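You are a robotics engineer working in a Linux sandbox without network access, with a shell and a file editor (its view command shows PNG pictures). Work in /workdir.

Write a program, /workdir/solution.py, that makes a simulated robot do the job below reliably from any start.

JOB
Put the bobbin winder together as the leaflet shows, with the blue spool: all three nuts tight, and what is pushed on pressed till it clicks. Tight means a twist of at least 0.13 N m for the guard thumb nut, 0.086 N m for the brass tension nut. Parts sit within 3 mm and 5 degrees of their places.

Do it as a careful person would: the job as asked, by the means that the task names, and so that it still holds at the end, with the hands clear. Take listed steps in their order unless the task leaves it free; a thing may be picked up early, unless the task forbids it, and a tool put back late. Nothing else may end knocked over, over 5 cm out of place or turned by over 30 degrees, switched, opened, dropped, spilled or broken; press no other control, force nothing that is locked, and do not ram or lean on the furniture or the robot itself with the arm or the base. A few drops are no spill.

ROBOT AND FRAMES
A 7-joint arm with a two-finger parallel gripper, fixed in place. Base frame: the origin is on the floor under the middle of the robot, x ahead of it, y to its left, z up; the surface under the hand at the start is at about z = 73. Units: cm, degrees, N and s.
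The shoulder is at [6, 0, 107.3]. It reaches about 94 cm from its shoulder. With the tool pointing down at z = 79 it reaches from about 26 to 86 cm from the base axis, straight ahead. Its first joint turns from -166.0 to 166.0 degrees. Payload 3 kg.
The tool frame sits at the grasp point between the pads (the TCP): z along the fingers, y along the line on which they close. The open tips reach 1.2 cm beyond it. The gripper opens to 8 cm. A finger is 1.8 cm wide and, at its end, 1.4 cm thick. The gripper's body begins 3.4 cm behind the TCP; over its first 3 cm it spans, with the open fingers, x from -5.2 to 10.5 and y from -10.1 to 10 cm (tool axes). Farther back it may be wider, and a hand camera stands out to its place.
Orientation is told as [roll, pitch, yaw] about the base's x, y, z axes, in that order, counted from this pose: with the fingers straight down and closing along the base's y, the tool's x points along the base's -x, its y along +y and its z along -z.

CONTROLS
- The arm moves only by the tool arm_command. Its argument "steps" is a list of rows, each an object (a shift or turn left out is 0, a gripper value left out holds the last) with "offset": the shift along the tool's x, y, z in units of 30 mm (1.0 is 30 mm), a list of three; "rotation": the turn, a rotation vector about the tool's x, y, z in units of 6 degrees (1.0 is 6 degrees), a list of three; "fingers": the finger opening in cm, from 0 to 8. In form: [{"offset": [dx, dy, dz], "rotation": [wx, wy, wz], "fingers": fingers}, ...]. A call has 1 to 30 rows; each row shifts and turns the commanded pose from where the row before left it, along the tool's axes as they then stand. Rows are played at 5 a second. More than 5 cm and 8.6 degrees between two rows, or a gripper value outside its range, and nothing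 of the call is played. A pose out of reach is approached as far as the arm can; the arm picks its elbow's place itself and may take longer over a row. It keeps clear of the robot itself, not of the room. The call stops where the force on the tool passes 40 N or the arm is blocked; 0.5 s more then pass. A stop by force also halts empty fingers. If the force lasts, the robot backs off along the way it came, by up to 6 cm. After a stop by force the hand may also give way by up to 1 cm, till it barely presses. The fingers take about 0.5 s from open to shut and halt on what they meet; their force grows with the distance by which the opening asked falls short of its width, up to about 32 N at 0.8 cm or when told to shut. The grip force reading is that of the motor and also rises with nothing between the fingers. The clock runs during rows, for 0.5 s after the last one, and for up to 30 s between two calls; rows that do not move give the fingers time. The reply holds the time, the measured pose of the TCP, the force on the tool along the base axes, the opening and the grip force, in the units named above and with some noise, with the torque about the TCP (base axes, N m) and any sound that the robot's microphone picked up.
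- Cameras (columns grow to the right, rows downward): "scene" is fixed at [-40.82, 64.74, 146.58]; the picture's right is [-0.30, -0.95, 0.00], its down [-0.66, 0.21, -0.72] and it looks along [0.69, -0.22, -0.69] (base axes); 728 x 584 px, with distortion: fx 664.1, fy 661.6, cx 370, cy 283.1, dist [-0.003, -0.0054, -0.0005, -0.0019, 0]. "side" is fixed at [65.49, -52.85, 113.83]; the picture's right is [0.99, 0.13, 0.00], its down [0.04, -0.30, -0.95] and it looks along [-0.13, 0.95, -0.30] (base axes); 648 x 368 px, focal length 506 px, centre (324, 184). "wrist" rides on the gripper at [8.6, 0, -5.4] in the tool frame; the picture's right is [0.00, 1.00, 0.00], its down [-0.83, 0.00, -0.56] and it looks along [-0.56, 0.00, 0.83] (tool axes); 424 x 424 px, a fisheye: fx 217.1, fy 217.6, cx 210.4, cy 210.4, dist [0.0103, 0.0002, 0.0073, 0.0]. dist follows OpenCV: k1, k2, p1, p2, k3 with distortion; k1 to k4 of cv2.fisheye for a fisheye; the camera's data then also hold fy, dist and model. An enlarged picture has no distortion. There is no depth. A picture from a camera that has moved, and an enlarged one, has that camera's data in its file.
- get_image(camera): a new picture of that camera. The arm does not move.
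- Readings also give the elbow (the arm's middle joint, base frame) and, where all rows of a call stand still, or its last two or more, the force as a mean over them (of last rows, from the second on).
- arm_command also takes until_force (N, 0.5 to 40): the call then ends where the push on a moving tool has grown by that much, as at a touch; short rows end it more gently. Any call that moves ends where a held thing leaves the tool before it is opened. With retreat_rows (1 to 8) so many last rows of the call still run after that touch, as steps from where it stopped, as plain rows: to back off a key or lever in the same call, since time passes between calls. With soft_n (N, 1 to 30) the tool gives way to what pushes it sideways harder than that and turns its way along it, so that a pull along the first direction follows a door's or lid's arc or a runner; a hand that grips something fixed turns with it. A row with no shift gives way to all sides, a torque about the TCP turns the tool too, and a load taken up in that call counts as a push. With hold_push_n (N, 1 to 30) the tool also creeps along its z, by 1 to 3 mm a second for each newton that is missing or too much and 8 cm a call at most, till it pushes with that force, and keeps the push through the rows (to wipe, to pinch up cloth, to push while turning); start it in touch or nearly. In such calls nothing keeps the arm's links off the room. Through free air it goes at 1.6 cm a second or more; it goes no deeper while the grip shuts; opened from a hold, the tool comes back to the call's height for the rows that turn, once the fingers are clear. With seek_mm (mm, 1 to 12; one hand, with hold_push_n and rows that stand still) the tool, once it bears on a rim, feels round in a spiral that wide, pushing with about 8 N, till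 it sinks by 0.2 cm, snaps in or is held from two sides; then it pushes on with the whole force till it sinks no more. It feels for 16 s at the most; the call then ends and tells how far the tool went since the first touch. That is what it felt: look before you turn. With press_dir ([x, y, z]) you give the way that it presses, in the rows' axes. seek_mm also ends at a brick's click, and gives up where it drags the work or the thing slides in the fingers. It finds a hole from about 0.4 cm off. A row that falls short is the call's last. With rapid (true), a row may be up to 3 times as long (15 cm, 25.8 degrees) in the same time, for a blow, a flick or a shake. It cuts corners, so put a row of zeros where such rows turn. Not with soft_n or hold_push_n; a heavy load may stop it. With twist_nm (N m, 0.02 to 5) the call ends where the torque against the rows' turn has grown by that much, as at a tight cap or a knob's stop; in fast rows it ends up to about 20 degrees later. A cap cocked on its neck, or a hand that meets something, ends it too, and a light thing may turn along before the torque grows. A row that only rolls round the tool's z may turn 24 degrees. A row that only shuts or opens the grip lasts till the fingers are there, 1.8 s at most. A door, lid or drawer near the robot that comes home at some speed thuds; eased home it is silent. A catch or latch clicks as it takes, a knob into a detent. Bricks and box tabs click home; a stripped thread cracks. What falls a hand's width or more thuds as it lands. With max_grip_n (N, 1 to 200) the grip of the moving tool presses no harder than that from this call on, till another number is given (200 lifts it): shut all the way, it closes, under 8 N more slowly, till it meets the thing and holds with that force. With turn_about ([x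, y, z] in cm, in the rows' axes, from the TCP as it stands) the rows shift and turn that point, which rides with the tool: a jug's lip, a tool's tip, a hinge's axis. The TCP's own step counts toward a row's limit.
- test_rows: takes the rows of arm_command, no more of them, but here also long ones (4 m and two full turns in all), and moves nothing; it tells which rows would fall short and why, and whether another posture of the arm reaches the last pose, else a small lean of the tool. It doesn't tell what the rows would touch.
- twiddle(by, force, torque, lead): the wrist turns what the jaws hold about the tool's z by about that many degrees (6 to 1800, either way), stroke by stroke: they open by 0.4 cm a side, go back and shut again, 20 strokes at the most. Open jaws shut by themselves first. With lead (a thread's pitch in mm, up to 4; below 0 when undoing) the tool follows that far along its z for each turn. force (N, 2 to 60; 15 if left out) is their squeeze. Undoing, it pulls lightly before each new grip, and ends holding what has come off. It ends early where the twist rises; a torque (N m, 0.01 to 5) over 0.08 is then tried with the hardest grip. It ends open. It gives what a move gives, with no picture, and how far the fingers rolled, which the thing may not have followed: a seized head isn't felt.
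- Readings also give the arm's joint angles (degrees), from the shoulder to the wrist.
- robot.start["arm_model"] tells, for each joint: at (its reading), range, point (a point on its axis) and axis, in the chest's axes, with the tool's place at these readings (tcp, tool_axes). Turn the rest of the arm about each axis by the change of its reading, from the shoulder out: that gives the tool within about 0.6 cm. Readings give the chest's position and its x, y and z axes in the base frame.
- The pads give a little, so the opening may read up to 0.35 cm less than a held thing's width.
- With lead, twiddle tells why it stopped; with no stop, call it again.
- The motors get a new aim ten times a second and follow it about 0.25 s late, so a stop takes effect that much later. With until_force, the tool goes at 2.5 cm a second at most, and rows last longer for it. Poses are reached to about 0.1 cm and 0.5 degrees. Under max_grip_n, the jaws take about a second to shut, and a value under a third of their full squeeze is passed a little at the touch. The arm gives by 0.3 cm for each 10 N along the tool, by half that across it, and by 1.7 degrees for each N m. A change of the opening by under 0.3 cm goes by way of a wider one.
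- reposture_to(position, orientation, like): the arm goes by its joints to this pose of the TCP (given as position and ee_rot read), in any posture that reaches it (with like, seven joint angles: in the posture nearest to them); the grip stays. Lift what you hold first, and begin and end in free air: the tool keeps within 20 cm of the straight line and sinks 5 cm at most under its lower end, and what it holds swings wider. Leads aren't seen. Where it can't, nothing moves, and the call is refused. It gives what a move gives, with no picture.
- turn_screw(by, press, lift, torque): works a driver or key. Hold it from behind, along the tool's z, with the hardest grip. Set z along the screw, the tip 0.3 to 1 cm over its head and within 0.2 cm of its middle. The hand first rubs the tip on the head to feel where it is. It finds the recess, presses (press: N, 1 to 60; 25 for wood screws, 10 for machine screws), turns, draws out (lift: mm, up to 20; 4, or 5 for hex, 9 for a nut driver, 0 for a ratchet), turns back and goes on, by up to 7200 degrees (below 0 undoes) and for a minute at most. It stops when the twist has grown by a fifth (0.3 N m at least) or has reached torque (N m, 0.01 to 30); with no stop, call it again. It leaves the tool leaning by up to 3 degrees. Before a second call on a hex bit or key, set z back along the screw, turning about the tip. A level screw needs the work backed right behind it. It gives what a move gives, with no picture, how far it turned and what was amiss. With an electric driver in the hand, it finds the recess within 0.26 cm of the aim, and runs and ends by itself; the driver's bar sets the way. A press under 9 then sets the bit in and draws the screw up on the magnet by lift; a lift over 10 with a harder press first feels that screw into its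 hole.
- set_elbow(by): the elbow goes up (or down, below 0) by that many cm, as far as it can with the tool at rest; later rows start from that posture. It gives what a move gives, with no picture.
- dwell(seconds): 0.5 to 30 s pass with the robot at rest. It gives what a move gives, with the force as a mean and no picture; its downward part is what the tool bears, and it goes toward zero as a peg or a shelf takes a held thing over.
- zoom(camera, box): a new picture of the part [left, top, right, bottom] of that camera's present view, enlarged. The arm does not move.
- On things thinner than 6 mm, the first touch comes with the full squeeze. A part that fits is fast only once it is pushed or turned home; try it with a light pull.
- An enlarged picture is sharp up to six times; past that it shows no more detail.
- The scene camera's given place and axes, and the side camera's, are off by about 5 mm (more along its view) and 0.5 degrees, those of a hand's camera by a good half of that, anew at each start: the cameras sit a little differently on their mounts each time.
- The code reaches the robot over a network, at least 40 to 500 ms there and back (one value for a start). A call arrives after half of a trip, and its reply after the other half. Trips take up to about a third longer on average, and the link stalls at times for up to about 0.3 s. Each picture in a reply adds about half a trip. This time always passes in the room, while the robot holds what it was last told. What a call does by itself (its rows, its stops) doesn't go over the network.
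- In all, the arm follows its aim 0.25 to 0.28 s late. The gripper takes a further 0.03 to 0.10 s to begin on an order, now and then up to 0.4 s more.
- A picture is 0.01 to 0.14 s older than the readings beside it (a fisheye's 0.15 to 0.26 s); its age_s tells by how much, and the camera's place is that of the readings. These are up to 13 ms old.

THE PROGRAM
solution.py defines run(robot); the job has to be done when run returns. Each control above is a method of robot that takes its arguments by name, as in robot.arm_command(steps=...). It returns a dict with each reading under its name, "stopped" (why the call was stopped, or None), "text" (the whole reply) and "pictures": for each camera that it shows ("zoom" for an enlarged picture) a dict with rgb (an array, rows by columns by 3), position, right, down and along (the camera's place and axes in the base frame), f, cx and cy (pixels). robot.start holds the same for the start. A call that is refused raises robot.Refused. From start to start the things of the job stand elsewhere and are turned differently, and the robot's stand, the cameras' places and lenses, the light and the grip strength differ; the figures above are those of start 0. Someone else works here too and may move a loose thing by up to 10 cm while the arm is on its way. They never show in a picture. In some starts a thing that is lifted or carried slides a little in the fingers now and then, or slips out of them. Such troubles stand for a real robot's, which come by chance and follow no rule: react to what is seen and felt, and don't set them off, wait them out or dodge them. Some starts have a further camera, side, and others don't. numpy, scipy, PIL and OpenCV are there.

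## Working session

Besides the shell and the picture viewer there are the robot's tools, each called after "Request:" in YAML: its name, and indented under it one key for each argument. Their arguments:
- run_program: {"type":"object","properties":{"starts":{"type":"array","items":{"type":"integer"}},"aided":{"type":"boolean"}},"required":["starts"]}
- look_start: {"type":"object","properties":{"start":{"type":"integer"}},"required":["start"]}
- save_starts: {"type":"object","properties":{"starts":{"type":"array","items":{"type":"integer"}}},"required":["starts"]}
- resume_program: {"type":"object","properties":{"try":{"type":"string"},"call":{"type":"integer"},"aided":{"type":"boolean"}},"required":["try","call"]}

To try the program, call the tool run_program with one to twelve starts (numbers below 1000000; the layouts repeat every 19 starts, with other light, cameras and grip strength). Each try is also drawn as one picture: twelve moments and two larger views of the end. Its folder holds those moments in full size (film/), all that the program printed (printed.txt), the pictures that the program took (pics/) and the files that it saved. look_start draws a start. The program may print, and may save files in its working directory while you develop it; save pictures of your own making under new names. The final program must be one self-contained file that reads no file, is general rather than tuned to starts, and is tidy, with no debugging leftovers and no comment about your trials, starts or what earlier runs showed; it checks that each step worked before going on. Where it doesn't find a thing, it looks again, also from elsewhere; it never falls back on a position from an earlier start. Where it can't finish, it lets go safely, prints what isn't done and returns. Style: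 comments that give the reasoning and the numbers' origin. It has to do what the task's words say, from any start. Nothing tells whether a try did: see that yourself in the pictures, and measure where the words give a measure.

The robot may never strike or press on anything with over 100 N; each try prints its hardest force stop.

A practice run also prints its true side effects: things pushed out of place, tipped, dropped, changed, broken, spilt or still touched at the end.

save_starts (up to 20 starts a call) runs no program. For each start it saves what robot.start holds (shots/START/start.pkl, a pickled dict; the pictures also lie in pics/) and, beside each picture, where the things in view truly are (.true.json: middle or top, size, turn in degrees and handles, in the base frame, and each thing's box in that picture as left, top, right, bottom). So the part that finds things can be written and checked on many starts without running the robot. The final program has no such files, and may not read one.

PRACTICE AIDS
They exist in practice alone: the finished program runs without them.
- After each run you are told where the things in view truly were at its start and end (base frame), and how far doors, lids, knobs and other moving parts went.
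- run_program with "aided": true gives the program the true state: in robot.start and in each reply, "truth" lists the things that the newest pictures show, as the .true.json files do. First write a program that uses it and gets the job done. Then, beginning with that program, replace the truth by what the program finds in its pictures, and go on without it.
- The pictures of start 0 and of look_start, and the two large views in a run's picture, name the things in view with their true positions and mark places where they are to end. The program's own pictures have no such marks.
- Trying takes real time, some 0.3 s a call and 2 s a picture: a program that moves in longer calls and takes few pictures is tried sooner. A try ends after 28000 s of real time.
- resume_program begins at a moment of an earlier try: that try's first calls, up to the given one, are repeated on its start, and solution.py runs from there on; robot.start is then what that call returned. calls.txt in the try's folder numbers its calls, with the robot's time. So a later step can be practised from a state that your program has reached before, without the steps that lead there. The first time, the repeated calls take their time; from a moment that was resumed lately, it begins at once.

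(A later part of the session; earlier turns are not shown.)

Request:
run_program:
  starts: [127,128,129,130,131,132,133,134,135,136,137]

```text
start 127: the program ran to its end; ended at 3634 s after 1396 calls; force stops 0; side effects: none; picture: runs/028_start127/film.png
truly, at the start (base frame, cm): bobbin winder body middle [39.2, 50.1, 77.1], turned -34.0 degrees; drive wheel middle [64.4, 15.4, 75.7], turned -72.0 degrees; wheel guard middle [52.3, 29.7, 74.7], turned -146.0 degrees; tension disc middle [14.4, 53.2, 74.8], turned -45.0 degrees; tension disc middle [10.1, 57.5, 74.8], turned -45.0 degrees; tension spring middle [35.0, 76.3, 73.7], turned 85.0 degrees; felt pad middle [14.0, 67.0, 74.8], turned -45.0 degrees; tall blue spool middle [1.6, 70.3, 76.4], turned 15.0 degrees; motor pulley middle [58.8, 23.3, 74.4], turned -121.0 degrees; guard thumb nut middle [78.5, 33.7, 73.6], turned 27.0 degrees; guard thumb nut middle [22.3, 46.2, 73.6], turned -88.0 degrees; empty bobbin middle [29.8, 34.1, 73.5], turned -61.0 degrees; speed knob middle [57.1, 9.8, 74.7], turned 121.0 degrees; thread guide post middle [54.0, 15.5, 74.4], turned -109.0 degrees; brass tension nut middle [-2.4, 74.6, 73.6], turned 2.0 degrees; spool pin middle [20.4, 60.7, 78.6], turned -45.0 degrees
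truly, at the end (base frame, cm): bobbin winder body middle [39.3, 50.0, 77.1], turned -34.0 degrees; drive wheel middle [46.0, 49.1, 79.3], turned -28.0 degrees; wheel guard middle [45.2, 49.7, 78.1], turned -34.0 degrees; tension disc middle [14.4, 53.2, 74.8], turned -45.0 degrees; tension disc middle [10.1, 57.5, 74.8], turned -45.0 degrees; tension spring middle [35.0, 76.3, 73.7], turned 85.0 degrees; felt pad middle [14.0, 67.0, 74.8], turned -45.0 degrees; tall blue spool middle [1.6, 70.3, 76.4], turned 15.0 degrees; motor pulley middle [43.0, 51.1, 78.0], turned -57.0 degrees; guard thumb nut middle [49.4, 46.8, 79.7], turned 39.0 degrees; guard thumb nut middle [41.0, 52.5, 79.7], turned -81.0 degrees; empty bobbin middle [29.8, 34.1, 73.5], turned -61.0 degrees; speed knob middle [57.1, 9.8, 74.7], turned 121.0 degrees; thread guide post middle [36.9, 45.5, 80.2], turned 98.0 degrees; brass tension nut middle [-2.4, 74.6, 73.6], turned 2.0 degrees; spool pin middle [20.4, 60.7, 78.6], turned -45.0 degrees
An attempt at the guide post failed: the guide post slipped out.
An attempt at the guide post failed: there is no way to take the guide post as it lies.
An attempt at the guide post failed: there is no way to take the guide post as it lies.
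An attempt at the guide post failed: there is no way to take the guide post as it lies.
An attempt at the guide post failed: there is no way to take the guide post as it lies.
An attempt at the guide post failed: there is no way to take the guide post as it lies.
An attempt at the guide post failed: there is no way to take the guide post as it lies.
An attempt at the guide post failed: the hand did not arrive (None).
An attempt at the guide post failed: the guide post is nowhere to be seen.
Stopped because the guide post is nowhere to be seen. Not fitted: guide post, speed knob, bobbin, tension disc, tension disc, spring, brass nut, spool pin, felt pad, blue spool, spool cap.

start 128: the program ran to its end; ended at 1464 s after 766 calls; force stops 0; side effects: none; picture: runs/028_start128/film.png
truly, at the start (base frame, cm): bobbin winder body middle [58.4, 36.0, 77.1], turned -41.0 degrees; drive wheel middle [67.9, 5.1, 75.7], turned -29.0 degrees; wheel guard middle [53.5, 13.5, 74.4], turned 79.0 degrees; tension disc middle [31.0, 35.6, 74.8], turned -44.0 degrees; tension disc middle [26.7, 39.8, 74.8], turned -44.0 degrees; tension spring middle [39.7, 48.9, 74.5], turned 51.0 degrees; felt pad middle [30.4, 49.4, 74.8], turned -44.0 degrees; tall blue spool middle [26.0, 58.4, 76.4], turned 74.0 degrees; motor pulley middle [83.0, 31.8, 73.6], turned 166.0 degrees; guard thumb nut middle [43.3, 22.2, 73.6], turned -102.0 degrees; guard thumb nut middle [89.5, 14.6, 74.0], turned -70.0 degrees; empty bobbin middle [72.8, 20.0, 74.3], turned 120.0 degrees; speed knob middle [80.4, -12.5, 73.9], turned 31.0 degrees; thread guide post middle [85.6, -1.1, 75.4], turned -52.0 degrees; brass tension nut middle [47.1, 52.4, 74.4], turned -164.0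 degrees; spool pin middle [36.9, 43.1, 78.6], turned -44.0 degrees
truly, at the end (base frame, cm): bobbin winder body middle [58.4, 36.0, 77.1], turned -41.0 degrees; drive wheel middle [65.0, 34.3, 79.3], turned 5.0 degrees; wheel guard middle [64.2, 35.0, 78.1], turned -41.0 degrees; tension disc middle [51.1, 36.7, 78.2], turned -17.0 degrees; tension disc middle [51.1, 36.7, 78.6], turned -4.0 degrees; felt pad middle [53.9, 43.9, 79.7], turned -70.0 degrees; tall blue spool middle [53.9, 43.8, 82.5], turned 32.0 degrees; motor pulley middle [62.2, 36.7, 78.0], turned 71.0 degrees; guard thumb nut middle [60.3, 38.3, 79.7], turned -99.0 degrees; guard thumb nut middle [68.1, 31.7, 79.7], turned -22.0 degrees; empty bobbin middle [65.0, 34.3, 80.6], turned 124.0 degrees; speed knob middle [61.3, 28.0, 78.3], turned 95.0 degrees; thread guide post middle [55.8, 32.3, 79.7], turned -40.0 degrees; brass tension nut middle [51.1, 36.8, 80.8], turned 169.0 degrees; spool pin middle [53.9, 43.9, 81.9], turned -54.0 degrees; spool cap middle [53.9, 43.9, 85.9], turned 115.0 degrees
An attempt at the thumb nut failed: the thumb nut cannot be brought to its place as it is held.
An attempt at the blue spool failed: the blue spool slipped out.
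The bobbin winder is put together.

start 129: the program ran to its end; ended at 1348 s after 753 calls; force stops 0; side effects: none; picture: runs/028_start129/film.png
truly, at the start (base frame, cm): bobbin winder body middle [44.5, 57.0, 77.1], turned -52.0 degrees; drive wheel middle [73.6, 10.7, 74.9], turned 131.0 degrees; wheel guard middle [73.6, 36.1, 74.7], turned 31.0 degrees; tension disc middle [16.3, 57.5, 74.8], turned -49.0 degrees; tension disc middle [12.4, 62.0, 74.8], turned -49.0 degrees; tension spring middle [31.0, 51.4, 73.7], turned -138.0 degrees; felt pad middle [17.0, 71.2, 74.8], turned -49.0 degrees; tall blue spool middle [0.4, 70.7, 76.4], turned 103.0 degrees; motor pulley middle [37.3, 31.9, 73.6], turned 8.0 degrees; guard thumb nut middle [59.7, 24.2, 74.4], turned -150.0 degrees; guard thumb nut middle [38.6, 43.7, 73.6], turned 142.0 degrees; empty bobbin middle [64.7, 44.2, 74.0], turned -86.0 degrees; speed knob middle [66.7, 12.8, 74.4], turned -78.0 degrees; thread guide post middle [80.3, 28.3, 75.4], turned -134.0 degrees; brass tension nut middle [26.7, 82.7, 74.4], turned -171.0 degrees; spool pin middle [22.9, 64.4, 78.6], turned -49.0 degrees
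truly, at the end (base frame, cm): bobbin winder body middle [44.6, 56.9, 77.1], turned -52.0 degrees; drive wheel middle [50.7, 54.0, 79.3], turned 169.0 degrees; wheel guard middle [50.1, 54.7, 78.2], turned -52.0 degrees; tension disc middle [37.6, 58.9, 78.2], turned -46.0 degrees; tension disc middle [37.7, 59.0, 78.6], turned -72.0 degrees; tension spring middle [37.6, 58.9, 79.5], turned -87.0 degrees; felt pad middle [41.7, 65.4, 79.7], turned -55.0 degrees; tall blue spool middle [41.7, 65.4, 82.5], turned 66.0 degrees; motor pulley middle [48.5, 56.8, 78.0], turned 75.0 degrees; guard thumb nut middle [53.3, 50.7, 79.8], turned -148.0 degrees; guard thumb nut middle [47.0, 58.7, 79.8], turned -165.0 degrees; empty bobbin middle [50.7, 54.0, 80.6], turned -19.0 degrees; speed knob middle [46.0, 48.4, 78.3], turned -87.0 degrees; thread guide post middle [41.4, 53.7, 79.7], turned -51.0 degrees; brass tension nut middle [37.6, 58.9, 80.8], turned -12.0 degrees; spool pin middle [41.7, 65.4, 81.9], turned -54.0 degrees
The bobbin winder is put together.

start 130: the program ran to its end; ended at 1412 s after 733 calls; force stops 0; side effects: none; picture: runs/028_start130/film.png
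truly, at the start (base frame, cm): bobbin winder body middle [32.4, 46.9, 77.1], turned -54.0 degrees; drive wheel middle [61.3, 15.2, 75.7], turned -165.0 degrees; wheel guard middle [56.4, 30.7, 74.7], turned 26.0 degrees; tension disc middle [5.4, 52.2, 74.8], turned -46.0 degrees; tension disc middle [1.2, 56.5, 74.8], turned -46.0 degrees; tension spring middle [10.6, 54.2, 74.5], turned 149.0 degrees; felt pad middle [5.2, 66.0, 74.8], turned -46.0 degrees; tall blue spool middle [12.7, 47.0, 75.6], turned 102.0 degrees; motor pulley middle [20.2, 36.1, 73.6], turned 142.0 degrees; guard thumb nut middle [77.3, 23.2, 73.6], turned 143.0 degrees; guard thumb nut middle [47.2, 3.5, 73.6], turned -106.0 degrees; empty bobbin middle [27.9, 31.9, 73.5], turned 28.0 degrees; speed knob middle [41.4, 20.7, 74.7], turned -49.0 degrees; thread guide post middle [47.2, 17.7, 74.4], turned 111.0 degrees; brass tension nut middle [16.2, 43.0, 73.6], turned 42.0 degrees; spool pin middle [11.5, 59.6, 78.6], turned -46.0 degrees
truly, at the end (base frame, cm): bobbin winder body middle [32.4, 46.8, 77.1], turned -54.0 degrees; drive wheel middle [38.4, 43.7, 79.3], turned -128.0 degrees; wheel guard middle [37.9, 44.6, 78.2], turned -54.0 degrees; tension disc middle [25.5, 49.2, 78.2], turned -45.0 degrees; tension disc middle [25.5, 49.2, 78.6], turned -69.0 degrees; tension spring middle [25.5, 49.2, 79.5], turned 137.0 degrees; felt pad middle [29.7, 55.5, 79.7], turned -54.0 degrees; tall blue spool middle [29.8, 55.4, 82.5], turned 78.0 degrees; motor pulley middle [36.3, 46.6, 78.0], turned -152.0 degrees; guard thumb nut middle [40.9, 40.4, 79.8], turned -171.0 degrees; guard thumb nut middle [34.8, 48.6, 79.8], turned -61.0 degrees; empty bobbin middle [38.4, 43.7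, 80.6], turned 79.0 degrees; speed knob middle [33.5, 38.3, 78.3], turned 19.0 degrees; thread guide post middle [29.1, 43.8, 79.7], turned 128.0 degrees; brass tension nut middle [25.5, 49.2, 80.8], turned -27.0 degrees; spool pin middle [29.8, 55.5, 81.9], turned -69.0 degrees
The bobbin winder is put together.

start 131: the program ran to its end; ended at 3400 s after 1520 calls; force stops 0; side effects: none; picture: runs/028_start131/film.png
truly, at the start (base frame, cm): bobbin winder body middle [52.4, 56.2, 77.1], turned -37.0 degrees; drive wheel middle [45.3, 40.3, 74.9], turned 173.0 degrees; wheel guard middle [83.0, 20.1, 74.7], turned -148.0 degrees; tension disc middle [25.0, 56.8, 74.8], turned -45.0 degrees; tension disc middle [20.7, 61.0, 74.8], turned -45.0 degrees; tension spring middle [23.3, 76.4, 74.5], turned -164.0 degrees; felt pad middle [24.6, 70.6, 74.8], turned -45.0 degrees; tall blue spool middle [14.8, 73.5, 76.4], turned 156.0 degrees; motor pulley middle [70.1, 33.2, 74.4], turned -34.0 degrees; guard thumb nut middle [79.1, 7.2, 73.6], turned -97.0 degrees; guard thumb nut middle [82.1, 32.7, 74.4], turned -76.0 degrees; empty bobbin middle [64.7, 8.5, 73.5], turned 48.0 degrees; speed knob middle [47.6, 29.8, 73.9], turned 23.0 degrees; thread guide post middle [75.9, 23.1, 74.4], turned 111.0 degrees; brass tension nut middle [35.2, 51.5, 73.6], turned 5.0 degrees; spool pin middle [31.0, 64.2, 78.6], turned -45.0 degrees
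truly, at the end (base frame, cm): bobbin winder body middle [52.4, 56.2, 77.1], turned -38.0 degrees; drive wheel middle [59.1, 54.9, 79.3], turned -180.0 degrees; wheel guard middle [58.3, 55.5, 78.2], turned -37.0 degrees; tension disc middle [40.8, 50.2, 74.2], turned 60.0 degrees; tension disc middle [45.1, 56.5, 78.2], turned -83.0 degrees; tension spring middle [23.3, 76.4, 74.5], turned -164.0 degrees; felt pad middle [24.6, 70.6, 74.8], turned -45.0 degrees; tall blue spool middle [14.8, 73.5, 76.4], turned 156.0 degrees; motor pulley middle [56.2, 57.0, 78.0], turned 30.0 degrees; guard thumb nut middle [62.3, 52.4, 79.8], turned -85.0 degrees; guard thumb nut middle [54.3, 58.6, 79.8], turned -17.0 degrees; empty bobbin middle [59.1, 54.9, 80.6], turned 101.0 degrees; speed knob middle [55.8, 48.3, 78.3], turned 45.0 degrees; thread guide post middle [50.1, 52.3, 79.7], turned 140.0 degrees; brass tension nut middle [35.2, 51.5, 73.6], turned 5.0 degrees; spool pin middle [31.0, 64.2, 78.6], turned -45.0 degrees
An attempt at the guide post failed: the guide post cannot be brought to its place as it is held.
An attempt at the tension disc failed: the tension disc cannot be brought to its place as it is held.
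An attempt at the tension disc failed: there is no way to take the tension disc as it lies.
An attempt at the tension disc failed: the tension disc lies otherwise than it seemed to.
An attempt at the tension disc failed: the tension disc lies otherwise than it seemed to.
An attempt at the tension disc failed: the tension disc is not where it was.
An attempt at the tension disc failed: the tension disc is not where it was.
An attempt at the tension disc failed: there is no way to take the tension disc as it lies.
An attempt at the tension disc failed: there is no way to take the tension disc as it lies.
An attempt at the tension disc failed: there is no way to take the tension disc as it lies.
An attempt at the tension disc failed: the tension disc is nowhere to be seen.
Stopped because the tension disc is nowhere to be seen. Not fitted: tension disc, spring, brass nut, spool pin, felt pad, blue spool, spool cap.

start 132: the program ran to its end; ended at 1385 s after 736 calls; force stops 0; side effects: none; picture: runs/028_start132/film.png
truly, at the start (base frame, cm): bobbin winder body middle [46.2, 44.7, 77.1], turned -44.0 degrees; drive wheel middle [65.7, 8.7, 75.7], turned 55.0 degrees; wheel guard middle [76.4, 22.0, 74.7], turned -143.0 degrees; tension disc middle [19.9, 47.0, 74.8], turned -44.0 degrees; tension disc middle [15.5, 51.1, 74.8], turned -44.0 degrees; tension spring middle [44.0, 26.5, 73.7], turned 149.0 degrees; felt pad middle [19.3, 60.7, 74.8], turned -44.0 degrees; tall blue spool middle [2.5, 59.8, 76.4], turned -132.0 degrees; motor pulley middle [72.1, 12.8, 74.4], turned -67.0 degrees; guard thumb nut middle [50.1, 56.4, 73.6], turned 92.0 degrees; guard thumb nut middle [71.7, 1.6, 73.8], turned -101.0 degrees; empty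 bobbin middle [41.3, 22.1, 73.5], turned -42.0 degrees; speed knob middle [79.0, 33.9, 73.9], turned -94.0 degrees; thread guide post middle [60.8, 12.3, 74.4], turned 169.0 degrees; brass tension nut middle [26.8, 74.7, 74.4], turned 135.0 degrees; spool pin middle [25.7, 54.5, 78.6], turned -44.0 degrees
truly, at the end (base frame, cm): bobbin winder body middle [46.1, 44.7, 77.1], turned -44.0 degrees; drive wheel middle [52.5, 42.6, 79.3], turned 86.0 degrees; wheel guard middle [51.8, 43.3, 78.1], turned -44.0 degrees; tension disc middle [38.8, 46.0, 78.2], turned -48.0 degrees; tension disc middle [38.9, 46.0, 78.6], turned -73.0 degrees; tension spring middle [38.9, 45.9, 79.5], turned -166.0 degrees; felt pad middle [42.1, 52.8, 79.7], turned -58.0 degrees; tall blue spool middle [42.1, 52.8, 82.5], turned -161.0 degrees; motor pulley middle [50.0, 45.1, 78.0], turned 10.0 degrees; guard thumb nut middle [48.2, 46.9, 79.7], turned 107.0 degrees; guard thumb nut middle [55.5, 39.8, 79.7], turned 34.0 degrees; empty bobbin middle [52.5, 42.6, 80.6], turned 4.0 degrees; speed knob middle [48.5, 36.5, 78.3], turned -33.0 degrees; thread guide post middle [43.3, 41.2, 79.7], turned 135.0 degrees; brass tension nut middle [38.9, 45.9, 80.8], turned 173.0 degrees; spool pin middle [42.1, 52.8, 81.9], turned -59.0 degrees
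The bobbin winder is put together.

start 133: the program ran to its end; ended at 1453 s after 792 calls; force stops 0; side effects: none; picture: runs/028_start133/film.png
truly, at the start (base frame, cm): bobbin winder body middle [46.3, 46.0, 77.1], turned -31.0 degrees; drive wheel middle [83.7, 14.5, 74.9], turned -79.0 degrees; wheel guard middle [76.4, 40.1, 74.7], turned -144.0 degrees; tension disc middle [24.0, 56.0, 74.8], turned -49.0 degrees; tension disc middle [20.1, 60.5, 74.8], turned -49.0 degrees; tension spring middle [3.2, 78.7, 73.7], turned -179.0 degrees; felt pad middle [24.6, 69.8, 74.8], turned -49.0 degrees; tall blue spool middle [32.1, 54.5, 74.7], turned -138.0 degrees; motor pulley middle [50.7, 21.1, 73.6], turned 162.0 degrees; guard thumb nut middle [62.2, 37.4, 74.4], turned -87.0 degrees; guard thumb nut middle [62.8, 18.8, 74.4], turned -62.0 degrees; empty bobbin middle [76.0, 20.4, 74.3], turned 70.0 degrees; speed knob middle [48.4, 25.3, 73.9], turned -116.0 degrees; thread guide post middle [58.0, 13.6, 75.4], turned 7.0 degrees; brass tension nut middle [11.3, 63.1, 74.0], turned -176.0 degrees; spool pin middle [30.5, 63.0, 78.6], turned -49.0 degrees
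truly, at the end (base frame, cm): bobbin winder body middle [46.3, 46.0, 77.1], turned -31.0 degrees; drive wheel middle [53.0, 45.5, 79.3], turned -50.0 degrees; wheel guard middle [52.2, 46.0, 78.1], turned -31.0 degrees; tension disc middle [39.0, 45.6, 78.2], turned -53.0 degrees; tension disc middle [39.0, 45.6, 78.6], turned -81.0 degrees; tension spring middle [38.9, 45.6, 79.5], turned -121.0 degrees; felt pad middle [40.6, 52.9, 79.7], turned -65.0 degrees; tall blue spool middle [40.6, 52.9, 82.5], turned 138.0 degrees; motor pulley middle [50.0, 47.3, 78.0], turned -124.0 degrees; guard thumb nut middle [47.8, 48.6, 79.7], turned -144.0 degrees; guard thumb nut middle [56.6, 43.3, 79.7], turned -68.0 degrees; empty bobbin middle [53.0, 45.5, 80.6], turned 115.0 degrees; speed knob middle [50.6, 38.5, 78.3], turned -56.0 degrees; thread guide post middle [44.4, 41.9, 79.7], turned -31.0 degrees; brass tension nut middle [39.0, 45.5, 80.8], turned 67.0 degrees; spool pin middle [40.6, 52.9, 81.9], turned -63.0 degrees
An attempt at the spring failed: the spring slipped out.
The bobbin winder is put together.

start 134: the program ran to its end; ended at 1711 s after 904 calls; force stops 0; side effects: none; picture: runs/028_start134/film.png
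truly, at the start (base frame, cm): bobbin winder body middle [31.5, 45.8, 77.1], turned 54.0 degrees; drive wheel middle [56.1, 33.7, 75.7], turned -57.0 degrees; wheel guard middle [71.8, 28.7, 74.5], turned 42.0 degrees; tension disc middle [3.9, 55.4, 74.8], turned -46.0 degrees; tension disc middle [-0.3, 59.7, 74.8], turned -46.0 degrees; tension spring middle [14.6, 46.7, 73.7], turned -113.0 degrees; felt pad middle [3.7, 69.2, 74.8], turned -46.0 degrees; tall blue spool middle [19.2, 59.3, 74.6], turned 47.0 degrees; motor pulley middle [34.6, 24.3, 74.4], turned 128.0 degrees; guard thumb nut middle [63.0, 45.5, 73.6], turned -62.0 degrees; guard thumb nut middle [61.9, 29.0, 74.4], turned 166.0 degrees; empty bobbin middle [48.7, 5.1, 74.0], turned 95.0 degrees; speed knob middle [44.9, 39.2, 73.9], turned -64.0 degrees; thread guide post middle [32.4, 26.7, 75.4], turned 134.0 degrees; brass tension nut middle [21.7, 54.6, 73.6], turned -104.0 degrees; spool pin middle [10.0, 62.7, 78.6], turned -46.0 degrees
truly, at the end (base frame, cm): bobbin winder body middle [31.5, 45.8, 77.1], turned 54.0 degrees; drive wheel middle [32.6, 52.5, 79.3], turned -18.0 degrees; wheel guard middle [32.0, 51.6, 78.1], turned 54.0 degrees; tension disc middle [31.3, 38.6, 78.2], turned -49.0 degrees; tension disc middle [31.3, 38.5, 78.6], turned -82.0 degrees; tension spring middle [31.3, 38.5, 79.5], turned -135.0 degrees; felt pad middle [24.0, 40.7, 79.7], turned -51.0 degrees; tall blue spool middle [24.0, 40.7, 82.5], turned 125.0 degrees; motor pulley middle [30.5, 49.6, 78.0], turned 108.0 degrees; guard thumb nut middle [29.0, 47.6, 79.7], turned -73.0 degrees; guard thumb nut middle [35.0, 55.8, 79.7], turned 153.0 degrees; empty bobbin middle [32.6, 52.5,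 80.6], turned 175.0 degrees; speed knob middle [39.3, 49.4, 78.3], turned -85.0 degrees; thread guide post middle [35.4, 43.6, 79.7], turned -126.0 degrees; brass tension nut middle [31.3, 38.5, 80.8], turned -145.0 degrees; spool pin middle [24.1, 40.7, 81.9], turned -67.0 degrees
An attempt at the blue spool failed: the blue spool lies otherwise than it seemed to.
An attempt at the blue spool failed: the blue spool cannot be brought to its place as it is held.
An attempt at the blue spool failed: the blue spool cannot be brought to its place as it is held.
The bobbin winder is put together.

start 135: the program ran to its end; ended at 1361 s after 780 calls; force stops 0; side effects: none; picture: runs/028_start135/film.png
truly, at the start (base frame, cm): bobbin winder body middle [37.0, 32.8, 77.1], turned -130.0 degrees; drive wheel middle [68.7, 30.2, 75.4], turned -53.0 degrees; wheel guard middle [57.0, 25.0, 74.7], turned 13.0 degrees; tension disc middle [14.4, 46.2, 74.8], turned -45.0 degrees; tension disc middle [10.1, 50.4, 74.8], turned -45.0 degrees; tension spring middle [25.0, 40.6, 73.7], turned 123.0 degrees; felt pad middle [14.0, 60.0, 74.8], turned -45.0 degrees; tall blue spool middle [9.4, 81.8, 75.6], turned 129.0 degrees; motor pulley middle [56.9, 1.4, 74.4], turned 173.0 degrees; guard thumb nut middle [79.7, 28.4, 73.6], turned 173.0 degrees; guard thumb nut middle [43.6, 55.1, 73.6], turned -69.0 degrees; empty bobbin middle [59.8, 39.6, 73.5], turned 76.0 degrees; speed knob middle [52.3, 6.2, 74.7], turned 143.0 degrees; thread guide post middle [69.7, 21.4, 74.4], turned -30.0 degrees; brass tension nut middle [30.3, 62.2, 74.4], turned 70.0 degrees; spool pin middle [20.4, 53.6, 78.6], turned -45.0 degrees
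truly, at the end (base frame, cm): bobbin winder body middle [37.0, 32.6, 77.1], turned -130.0 degrees; drive wheel middle [35.4, 26.1, 79.3], turned -16.0 degrees; wheel guard middle [35.9, 26.8, 78.1], turned -130.0 degrees; tension disc middle [37.7, 39.9, 78.2], turned -50.0 degrees; tension disc middle [37.6, 40.0, 78.6], turned -85.0 degrees; tension spring middle [37.6, 39.9, 79.5], turned 114.0 degrees; felt pad middle [44.7, 37.2, 79.7], turned -70.0 degrees; tall blue spool middle [44.8, 37.2, 82.5], turned 120.0 degrees; motor pulley middle [37.6, 28.8, 78.0], turned 177.0 degrees; guard thumb nut middle [32.7, 22.9, 79.7], turned -77.0 degrees; guard thumb nut middle [39.2, 30.7, 79.7], turned -67.0 degrees; empty bobbin middle [35.4, 26.1, 80.6], turned 96.0 degrees; speed knob middle [28.9, 29.6, 78.3], turned -179.0 degrees; thread guide post middle [33.2, 35.2, 79.7], turned 51.0 degrees; brass tension nut middle [37.6, 39.9, 80.8], turned 36.0 degrees; spool pin middle [44.8, 37.2, 81.9], turned -70.0 degrees
An attempt at the motor pulley failed: the motor pulley is not where it was.
An attempt at the speed knob failed: the speed knob slipped out.
The bobbin winder is put together.

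start 136: the program ran to its end; ended at 1312 s after 707 calls; force stops 0; side effects: none; picture: runs/028_start136/film.png
truly, at the start (base frame, cm): bobbin winder body middle [31.7, 49.7, 77.1], turned -134.0 degrees; drive wheel middle [63.5, 13.4, 75.7], turned -104.0 degrees; wheel guard middle [78.7, 35.3, 74.5], turned -118.0 degrees; tension disc middle [17.9, 56.8, 74.8], turned -45.0 degrees; tension disc middle [13.6, 61.0, 74.8], turned -45.0 degrees; tension spring middle [35.4, 71.4, 74.5], turned -76.0 degrees; felt pad middle [17.5, 70.6, 74.8], turned -45.0 degrees; tall blue spool middle [4.0, 84.1, 75.6], turned -53.0 degrees; motor pulley middle [51.6, 47.7, 73.6], turned -1.0 degrees; guard thumb nut middle [54.9, 43.7, 73.6], turned 138.0 degrees; guard thumb nut middle [54.6, 28.0, 74.4], turned -69.0 degrees; empty bobbin middle [37.5, 31.5, 73.5], turned 164.0 degrees; speed knob middle [51.3, 13.8, 73.9], turned -77.0 degrees; thread guide post middle [45.0, 33.8, 75.4], turned -146.0 degrees; brass tension nut middle [7.0, 65.8, 74.4], turned -122.0 degrees; spool pin middle [23.9, 64.2, 78.6], turned -45.0 degrees
truly, at the end (base frame, cm): bobbin winder body middle [31.6, 49.7, 77.1], turned -134.0 degrees; drive wheel middle [29.5, 43.2, 79.3], turned -58.0 degrees; wheel guard middle [30.2, 43.9, 78.1], turned -134.0 degrees; tension disc middle [32.7, 57.0, 78.2], turned -68.0 degrees; tension disc middle [32.7, 56.9, 78.6], turned -89.0 degrees; tension spring middle [32.6, 57.0, 79.5], turned -93.0 degrees; felt pad middle [39.6, 53.8, 79.7], turned -59.0 degrees; tall blue spool middle [39.6, 53.8, 82.5], turned -49.0 degrees; motor pulley middle [32.0, 45.8, 78.0], turned -23.0 degrees; guard thumb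 nut middle [33.7, 47.6, 79.7], turned 121.0 degrees; guard thumb nut middle [26.7, 40.2, 79.7], turned -86.0 degrees; empty bobbin middle [29.5, 43.2, 80.6], turned -179.0 degrees; speed knob middle [23.3, 47.1, 78.3], turned -46.0 degrees; thread guide post middle [27.9, 52.4, 79.7], turned -133.0 degrees; brass tension nut middle [32.6, 56.9, 80.8], turned 169.0 degrees; spool pin middle [39.6, 53.8, 81.9], turned -59.0 degrees
An attempt at the motor pulley failed: the motor pulley is not where it was.
The bobbin winder is put together.

start 137: the program ran to its end; ended at 1378 s after 832 calls; force stops 0; side effects: none; picture: runs/028_start137/film.png
truly, at the start (base frame, cm): bobbin winder body middle [48.7, 40.1, 77.1], turned -54.0 degrees; drive wheel middle [92.1, 23.7, 75.7], turned 24.0 degrees; wheel guard middle [73.3, 37.5, 74.7], turned -25.0 degrees; tension disc middle [30.1, 54.9, 74.8], turned -36.0 degrees; tension disc middle [25.2, 58.4, 74.8], turned -36.0 degrees; tension spring middle [49.9, 63.8, 73.7], turned 52.0 degrees; felt pad middle [27.6, 68.4, 74.8], turned -36.0 degrees; tall blue spool middle [11.9, 65.1, 76.4], turned -103.0 degrees; motor pulley middle [68.3, 19.3, 74.4], turned 26.0 degrees; guard thumb nut middle [77.8, 19.8, 74.4], turned -72.0 degrees; guard thumb nut middle [63.3, 57.7, 73.6], turned -127.0 degrees; empty bobbin middle [85.2, 31.9, 74.0], turned 131.0 degrees; speed knob middle [79.1, 12.9, 74.7], turned 59.0 degrees; thread guide post middle [76.0, 15.9, 74.4], turned -87.0 degrees; brass tension nut middle [40.9, 55.4, 73.6], turned 18.0 degrees; spool pin middle [34.9, 63.1, 78.6], turned -36.0 degrees
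truly, at the end (base frame, cm): bobbin winder body middle [48.7, 40.0, 77.1], turned -54.0 degrees; drive wheel middle [54.6, 36.9, 79.3], turned -32.0 degrees; wheel guard middle [54.1, 37.7, 78.1], turned -54.0 degrees; tension disc middle [41.7, 42.3, 78.2], turned -61.0 degrees; tension disc middle [41.7, 42.4, 78.6], turned -30.0 degrees; tension spring middle [41.8, 42.4, 79.5], turned 42.0 degrees; felt pad middle [46.0, 48.7, 79.7], turned -60.0 degrees; tall blue spool middle [46.0, 48.7, 82.5], turned -141.0 degrees; motor pulley middle [52.6, 39.8, 78.0], turned 93.0 degrees; guard thumb nut middle [57.1, 33.6, 79.7], turned -86.0 degrees; guard thumb nut middle [51.1, 41.8, 79.7], turned -121.0 degrees; empty bobbin middle [54.6, 36.9, 80.6], turned -173.0 degrees; speed knob middle [49.7, 31.5, 78.3], turned 80.0 degrees; thread guide post middle [45.3, 37.0, 79.7], turned 125.0 degrees; brass tension nut middle [41.7, 42.4, 80.8], turned -16.0 degrees; spool pin middle [46.1, 48.7, 81.9], turned -41.0 degrees
An attempt at the bobbin failed: the bobbin lies otherwise than it seemed to.
The bobbin winder is put together.
```

```bash
cd /workdir; ls runs | tail -12; diff -r src dev/old/src_028 && echo same; python3 dev/digest.py 028 > /tmp/d28.txt; awk '/start128/,/start131/' /tmp/d28.txt | cut -c1-200 | head -40; echo ....; awk '/start131/,/start132/' /tmp/d28.txt | cut -c1-200 | head -50
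```

```text
028_start127
028_start128
028_start129
028_start130
028_start131
028_start132
028_start133
028_start134
028_start135
028_start136
028_start137
rooms
same
== 028_start128
   [4 thumb nut call 260] MOVE thumb nut [89.14 14.32 73.72] tilt 41.7 yaw 90.8 r 84.37 (0.3, 1.3) (True, (134), 25, 0, 0, 0) [68.41 11.15 74.25] tilt 28.0 yaw 0.0
       STUCK the thumb nut cannot be brought to its place as it is held
       TIGHTEN [-0.01, 0.03, 0.11, -0.06, -0.07, 0.03, 0.17, 0.09, 0.13, 0.37, 0.2]
   [5 guide post call 376] NOTE close guide post [55.84 32.3  77.48] tilt 0.0 yaw 139.5 [0.83, 0.64]
       NOTE post off by 0.15
   [11 brass nut call 533] TIGHTEN [0.07, 0.08, 0.12, 0.15, 0.29]
   [12 spool pin call 613] NOTE close spool pin [53.9  43.84 77.52] tilt 0.1 yaw 94.2 [0.8, 0.86]
   [14 blue spool call 675] #689 t=1319 F [-0.4, 0.2, 0.6] gap 0.0 29.9 ['mean force: [1.93, -1.85, 0.24]', 'heard: thud', 'stopped in row 15: the held thing left the tool; the commanded pose is now t
       THREAD the blue spool slipped out
       STUCK the blue spool slipped out
       NOTE close blue spool [53.92 43.5  79.74] tilt 4.9 yaw -40.7 [0.32, 0.34]
   end: 15 spool cap call 733 | #764 t=1464 An attempt at the thumb nut failed: the thumb nut cannot be brought to its place as it is held.
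An attempt at the blue spool failed: the blue spool slipped out.
The bobbin winder is put together.
== 028_start129
   [5 guide post call 329] NOTE close guide post [41.39 53.73 77.31] tilt 0.0 yaw -51.7 [0.77, 0.75]
       NOTE post off by 0.4
   [6 speed knob call 358] MOVE speed knob [66.37 12.98 73.65] tilt 25.0 yaw 89.3 r 61.75 (0.0, 1.75) (False, (-129), -25, 0, 0, 0) [62.75 17.33 73.88] tilt 0.0 yaw -90.9
   [7 bobbin call 403] MOVE bobbin [64.5  44.   73.79] tilt 26.3 yaw 94.1 r 73.2 (0.0, 1.1) (False, (138), 25, 0, 0, 0) [61.5  41.38 73.88] tilt 0.0 yaw -70.9
   [11 brass nut call 526] MOVE brass nut [26.69 82.72 73.86] tilt 0.3 yaw 88.8 r 85.27 (0.3, 1.3) (False, (30), -45, 0, 0, 0) [17.8  62.89 73.88] tilt 0.0 yaw -28.4
       TIGHTEN [0.07, 0.05, 0.09, -0.01, -0.13, 0.15, 0.13, 0.13, 0.11, 0.28]
   [12 spool pin call 634] BODY [ 0.   -0.05  0.  ] 0.51 0.78 409
       NOTE close spool pin [41.7  65.38 77.39] tilt 0.6 yaw 113.4 [0.84, 0.84]
   end: 15 spool cap call 723 | #753 t=1348 The bobbin winder is put together.
== 028_start130
   [4 thumb nut call 241] TIGHTEN [-0.04, -0.04, 0.03, 0.09, -0.06, -0.03, 0.03, 0.05, 0.05, 0.1, 0.09, -0.02, 0.08, 0.13, 0.19, 0.14]
   [5 guide post call 344] MOVE guide post [45.   16.81 74.35] tilt 89.5 yaw 111.7 r 42.47 (1.25, 3.5) (False, (-68), -62, 0, 0, 0) [29.08 43.8  77.25] tilt 0.0 yaw -53.3
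       MEASURE guide post [44.83 17.   74.33] tilt 89.1 yaw -73.3 moved [-0.17  0.19 -0.02] 0.48
       HOLD guide post [-0.34 -0.02  0.29] [-0.89 -2.01 -1.68] 0.65
       NOTE close guide post [29.12 43.79 77.28] tilt 0.0 yaw 127.8 [0.79, 0.77]
       NOTE post off by 1.22
   [7 bobbin call 429] SEAT bobbin [-0.13 -0.01  0.17] 0.0 0.91
   [8 tension disc call 454] HOLD tension disc [-0.02 -0.03 -0.05] [3.55 0.61 0.01] 0.94
   [12 spool pin call 615] NOTE close spool pin [29.81 55.46 77.37] tilt 0.1 yaw 111.6 [0.83, 0.83]
   end: 15 spool cap call 702 | #732 t=1412 The bobbin winder is put together.
== 028_start131
....
== 028_start131
   [1 motor pulley call 115] BODY [ 0.03 -0.06 -0.  ] 0.52 0.78 742
   [5 guide post call 324] MOVE guide post [73.68 22.2  74.43] tilt 90.9 yaw 110.2 r 71.23 (1.25, 3.5) (True, (110), 0, 0, 0, 0) [66.02 20.19 74.45] tilt 90.9 yaw -71.4
       STUCK the guide post cannot be brought to its place as it is held
       MOVE guide post [68.81 20.16 74.35] tilt 89.2 yaw -72.1 r 65.97 (1.25, 3.5) (False, (-72), 53, 0, 0, 0) [50.08 52.29 77.25] tilt 0.0 yaw -37.6
       NOTE close guide post [50.07 52.31 77.22] tilt 0.0 yaw 140.6 [0.85, 0.75]
       NOTE post off by -1.42
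   [6 speed knob call 412] BODY [ 0.    0.01 -0.  ] 0.65 0.76 498
   [8 tension disc call 462] HOLD tension disc [ 0.28 -0.03 -0.15] [-0.41 24.52  0.  ] 0.49
       THREAD the hand did not get through (stopped in row 2: the force on the tool changed by as much as was asked; the commanded pose now lies on the row's line, as far along as the tool got)
       HOLD tension disc [-0.75  0.    0.39] [-5.25  3.05  2.38] 0.62
       THREAD the tension disc sits otherwise in the fingers than it should
       THREAD the tension disc cannot be brought to its place as it is held
       STUCK the tension disc cannot be brought to its place as it is held
       NOTE close tension disc [44.99 56.61 77.79] tilt 13.7 yaw -36.8 [0.34, 0.29]
   [9 tension disc call 566] NOTE close tension disc [45.06 56.5  77.95] tilt 0.2 yaw 97.3 [0.88, 0.85]
       STUCK there is no way to take the tension disc as it lies
       MOVE tension disc [43.62 64.01 77.83] tilt 38.6 yaw 133.0 r 74.25 (0.0, 0.4) (True, (132), 0, 0, 0, 0) [40.69 50.32 73.69] tilt 37.0 yaw 0.0
       MEASURE tension disc [43.73 63.91 77.84] tilt 39.6 yaw 131.5 moved [ 0.11 -0.1   0.  ] 0.41
       RECOGNISE 0.52 [43.7  64.49 77.88] tilt 42.3 yaw 106.8
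       STUCK the tension disc lies otherwise than it seemed to
       MOVE tension disc [43.7  64.49 77.88] tilt 42.3 yaw 106.8 r 74.7 (0.0, 0.4) (True, (-75), 0, 0, 0, 0) [40.93 50.32 73.69] tilt 37.0 yaw 0.0
       MEASURE tension disc [43.79 64.49 77.85] tilt 38.8 yaw 96.1 moved [ 0.09 -0.   -0.03] 0.23
       RECOGNISE 0.51 [44.08 64.35 77.23] tilt 26.5 yaw 83.5
       STUCK the tension disc lies otherwise than it seemed to
       MOVE tension disc [44.08 64.35 77.23] tilt 26.5 yaw 83.5 r 74.78 (0.0, 0.4) (False, (222), 25, 0, 0, 0) [40.81 50.32 73.  ] tilt 0.0 yaw -32.8
       MEASURE tension disc [44.04 64.37 77.2 ] tilt 23.6 yaw 92.2 moved [-0.05  0.02 -0.02] 0.26
       RECOGNISE 0.33 [43.64 64.17 77.19] tilt 1.0 yaw 89.8
       STUCK the tension disc is not where it was
       NOTE close tension disc [45.06 56.47 78.02] tilt 0.8 yaw 97.3 [0.84, 0.78]
       MOVE tension disc [68.39 44.97 74.22] tilt 80.8 yaw 43.7 r 76.91 (0.0, 0.4) (True, (-136), 0, 0, 0, 0) [55.2  36.31 73.69] tilt 37.0 yaw 0.0
       MEASURE tension disc [68.46 44.93 74.21] tilt 79.4 yaw 43.7 moved [ 0.07 -0.03 -0.01] 0.21
       RECOGNISE 0.0 None
       STUCK the tension disc is not where it was
       MOVE tension disc [43.59 64.02 77.78] tilt 42.0 yaw 128.7 r 74.24 (0.0, 0.4) (True, (126), 0, 0, 0, 0) [40.69 50.32 73.69] tilt 37.0 yaw 0.0
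       MEASURE tension disc [43.52 64.02 77.78] tilt 44.9 yaw 122.8 moved [-0.06 -0.01 -0.  ] 0.48
       NOTE close tension disc [45.07 56.51 77.97] tilt 0.3 yaw 97.3 [0.9, 0.85]
       STUCK there is no way to take the tension disc as it lies
       STUCK there is no way to take the tension disc as it lies
       STUCK there is no way to take the tension disc as it lies
       STUCK the tension disc is nowhere to be seen
   end: 9 tension disc call 566 | #1519 t=3400 pt at the tension disc failed: there is no way to take the tension disc as it lies.
An attempt at the tension disc failed: there is no way to take the tension disc as it lies.
An attempt at the tension disc failed: the tension disc is nowhere to be seen.
Stopped because the tension disc is nowhere to be seen. Not fitted: tension disc, spring, brass nut, spool pin, felt pad, blue spool, spool cap.
== 028_start132
```

```bash
cd /workdir; grep -v "^   #.*\(mv\|test\)" runs/028_start127/log.txt | awk '/STEP 5/,/STEP 6/' | grep -v "^REVIEW\|look find\|look seed" | cut -c1-170 | sed 's/np.int64//; s/np.float64//' | head -60
```

```text
STEP 5 guide post call 334 t 651.8 cpu 117.17
MOVE guide post [56.29 14.72 74.42] tilt 89.2 yaw -108.7 r 52.41 (1.25, 3.5) (False, (251.32243901039013), 62, 0, 0, 0) [37.26 45.98 77.29] tilt 0.0 yaw -33.7
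   #338 look pick [54.01 15.5  74.45] 3.41
MEASURE guide post [56.27 14.48 74.48] tilt 90.6 yaw 70.7 moved [-0.03 -0.24  0.06] 0.62
   #341 look pick [54.   15.29 74.45] 3.41
MEASURE guide post [56.27 14.48 74.48] tilt 90.6 yaw 71.6 moved [-0.   -0.    0.01] 0.66
GRIP guide post 1.07 1.2 34.3 miss [ 0.01  0.01 -0.01] [0.   0.   0.01]
   #351 look body [37.26 45.98 77.29] 9.0
BODY [-0.07 -0.   -0.  ] -0.54 0.77 682
   #353 look guide [37.16 46.   78.04] 2.5
GUIDE [ 0.02  0.08 -0.  ] 0.38 81
   #354 look hold [37.13 45.98 82.48] 3.01
HOLD guide post [-0.35  0.01  0.57] [-0.03 -6.04  0.05] 0.66
MISS [-0.03 -0.06  0.07]
SLIDE 0.78
MOVE guide post [37.18 46.08 77.39] tilt 0.0 yaw -4.3 r 55.64 (1.25, 3.5) (False, (195), 0, 0, 0, 0) None
   #365 look pick [37.18 46.08 79.81] 3.41
MEASURE guide post [37.21 46.05 77.24] tilt 0.0 yaw -7.1 moved [ 0.03 -0.03 -0.15] 0.78
   #368 look pick [37.21 46.05 79.66] 3.41
MEASURE guide post [37.18 46.11 77.24] tilt 0.0 yaw -6.4 moved [-0.03  0.06  0.  ] 0.76
GRIP guide post 1.12 1.2 34.6 miss [ 0.    0.05 -0.04] [0.   0.   0.01]
THREAD the guide post slipped out
STUCK the guide post slipped out
   #379 look body [39.28 50.   77.24] 9.0
BODY [ 0.02 -0.01  0.  ] 0.39 0.73 674
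   #381 look close [37.21 45.97 80.33] 3.53
   #383 look close [37.21 45.97 80.33] 3.53
NOTE close guide post [37.27 45.92 78.51] tilt 20.1 yaw -28.9 [0.38, 0.37]
SEED [46.91 46.53 79.64] 2.5 []
SEED [43.61 52.83 79.64] 1.9 []
SEED [19.16 52.55 74.04] 15.3 [('guide post', 0.35, 89)]
SEED [19.16 52.55 74.04] 15.3 [('guide post', 0.37, 76)]
SEED [33.3  41.29 74.04] 0.9 []
SEED [54.6  34.39 74.04] 8.1 [('guide post', 0.33, 90)]
SEED [54.6  34.39 74.04] 8.1 [('guide post', 0.22, 90)]
SEED [21.3  60.79 74.04] 0.7 [('guide post', 0.4, 110)]
SEED [21.3  60.79 74.04] 0.7 [('guide post', 0.31, 111)]
SEED [72.18 20.44 74.04] 1.5 [('guide post', 0.14, 34)]
SEED [46.61 46.83 79.64] 2.8 []
SEED [41.51 50.13 79.64] 2.4 []
SEED [43.61 52.83 79.64] 2.3 []
SEED [49.01 49.23 79.64] 2.0 []
SEED [106.98  33.64  74.04] 8.6 [('guide post', 0.34, 65)]
SEED [106.98  33.64  74.04] 8.6 [('guide post', 0.47, 68)]
SEED [ 20.58 104.74  74.04] 26.7 [('guide post', 0.11, 91)]
SEED [105.78  35.14  74.04] 6.7 [('guide post', 0.14, 121)]
STUCK there is no way to take the guide post as it lies
   #457 look body [39.3  49.99 77.24] 9.0
BODY [0.01 0.   0.  ] 0.01 0.73 676
SEED [40.02 50.74 79.64] 0.8 []
SEED [33.32 41.29 74.04] 0.7 []
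SEED [54.32 34.09 74.04] 8.3 [('guide post', 0.34, 90)]
SEED [54.32 34.09 74.04] 8.3 [('guide post', 0.21, 90)]
SEED [21.32 60.79 74.04] 0.7 [('guide post', 0.41, 112)]
SEED [21.32 60.79 74.04] 0.7 [('guide post', 0.3, 112)]
SEED [71.88 20.14 74.04] 1.5 [('guide post', 0.28, 90)]
SEED [71.88 20.14 74.04] 1.5 [('guide post', 0.27, 88)]
SEED [20.28 59.74 74.04] 1.2 [('guide post', 0.4, 1)]
SEED [20.28 59.74 74.04] 1.2 [('guide post', 0.26, 90)]
SEED [33.32 41.29 74.04] 0.9 []
```

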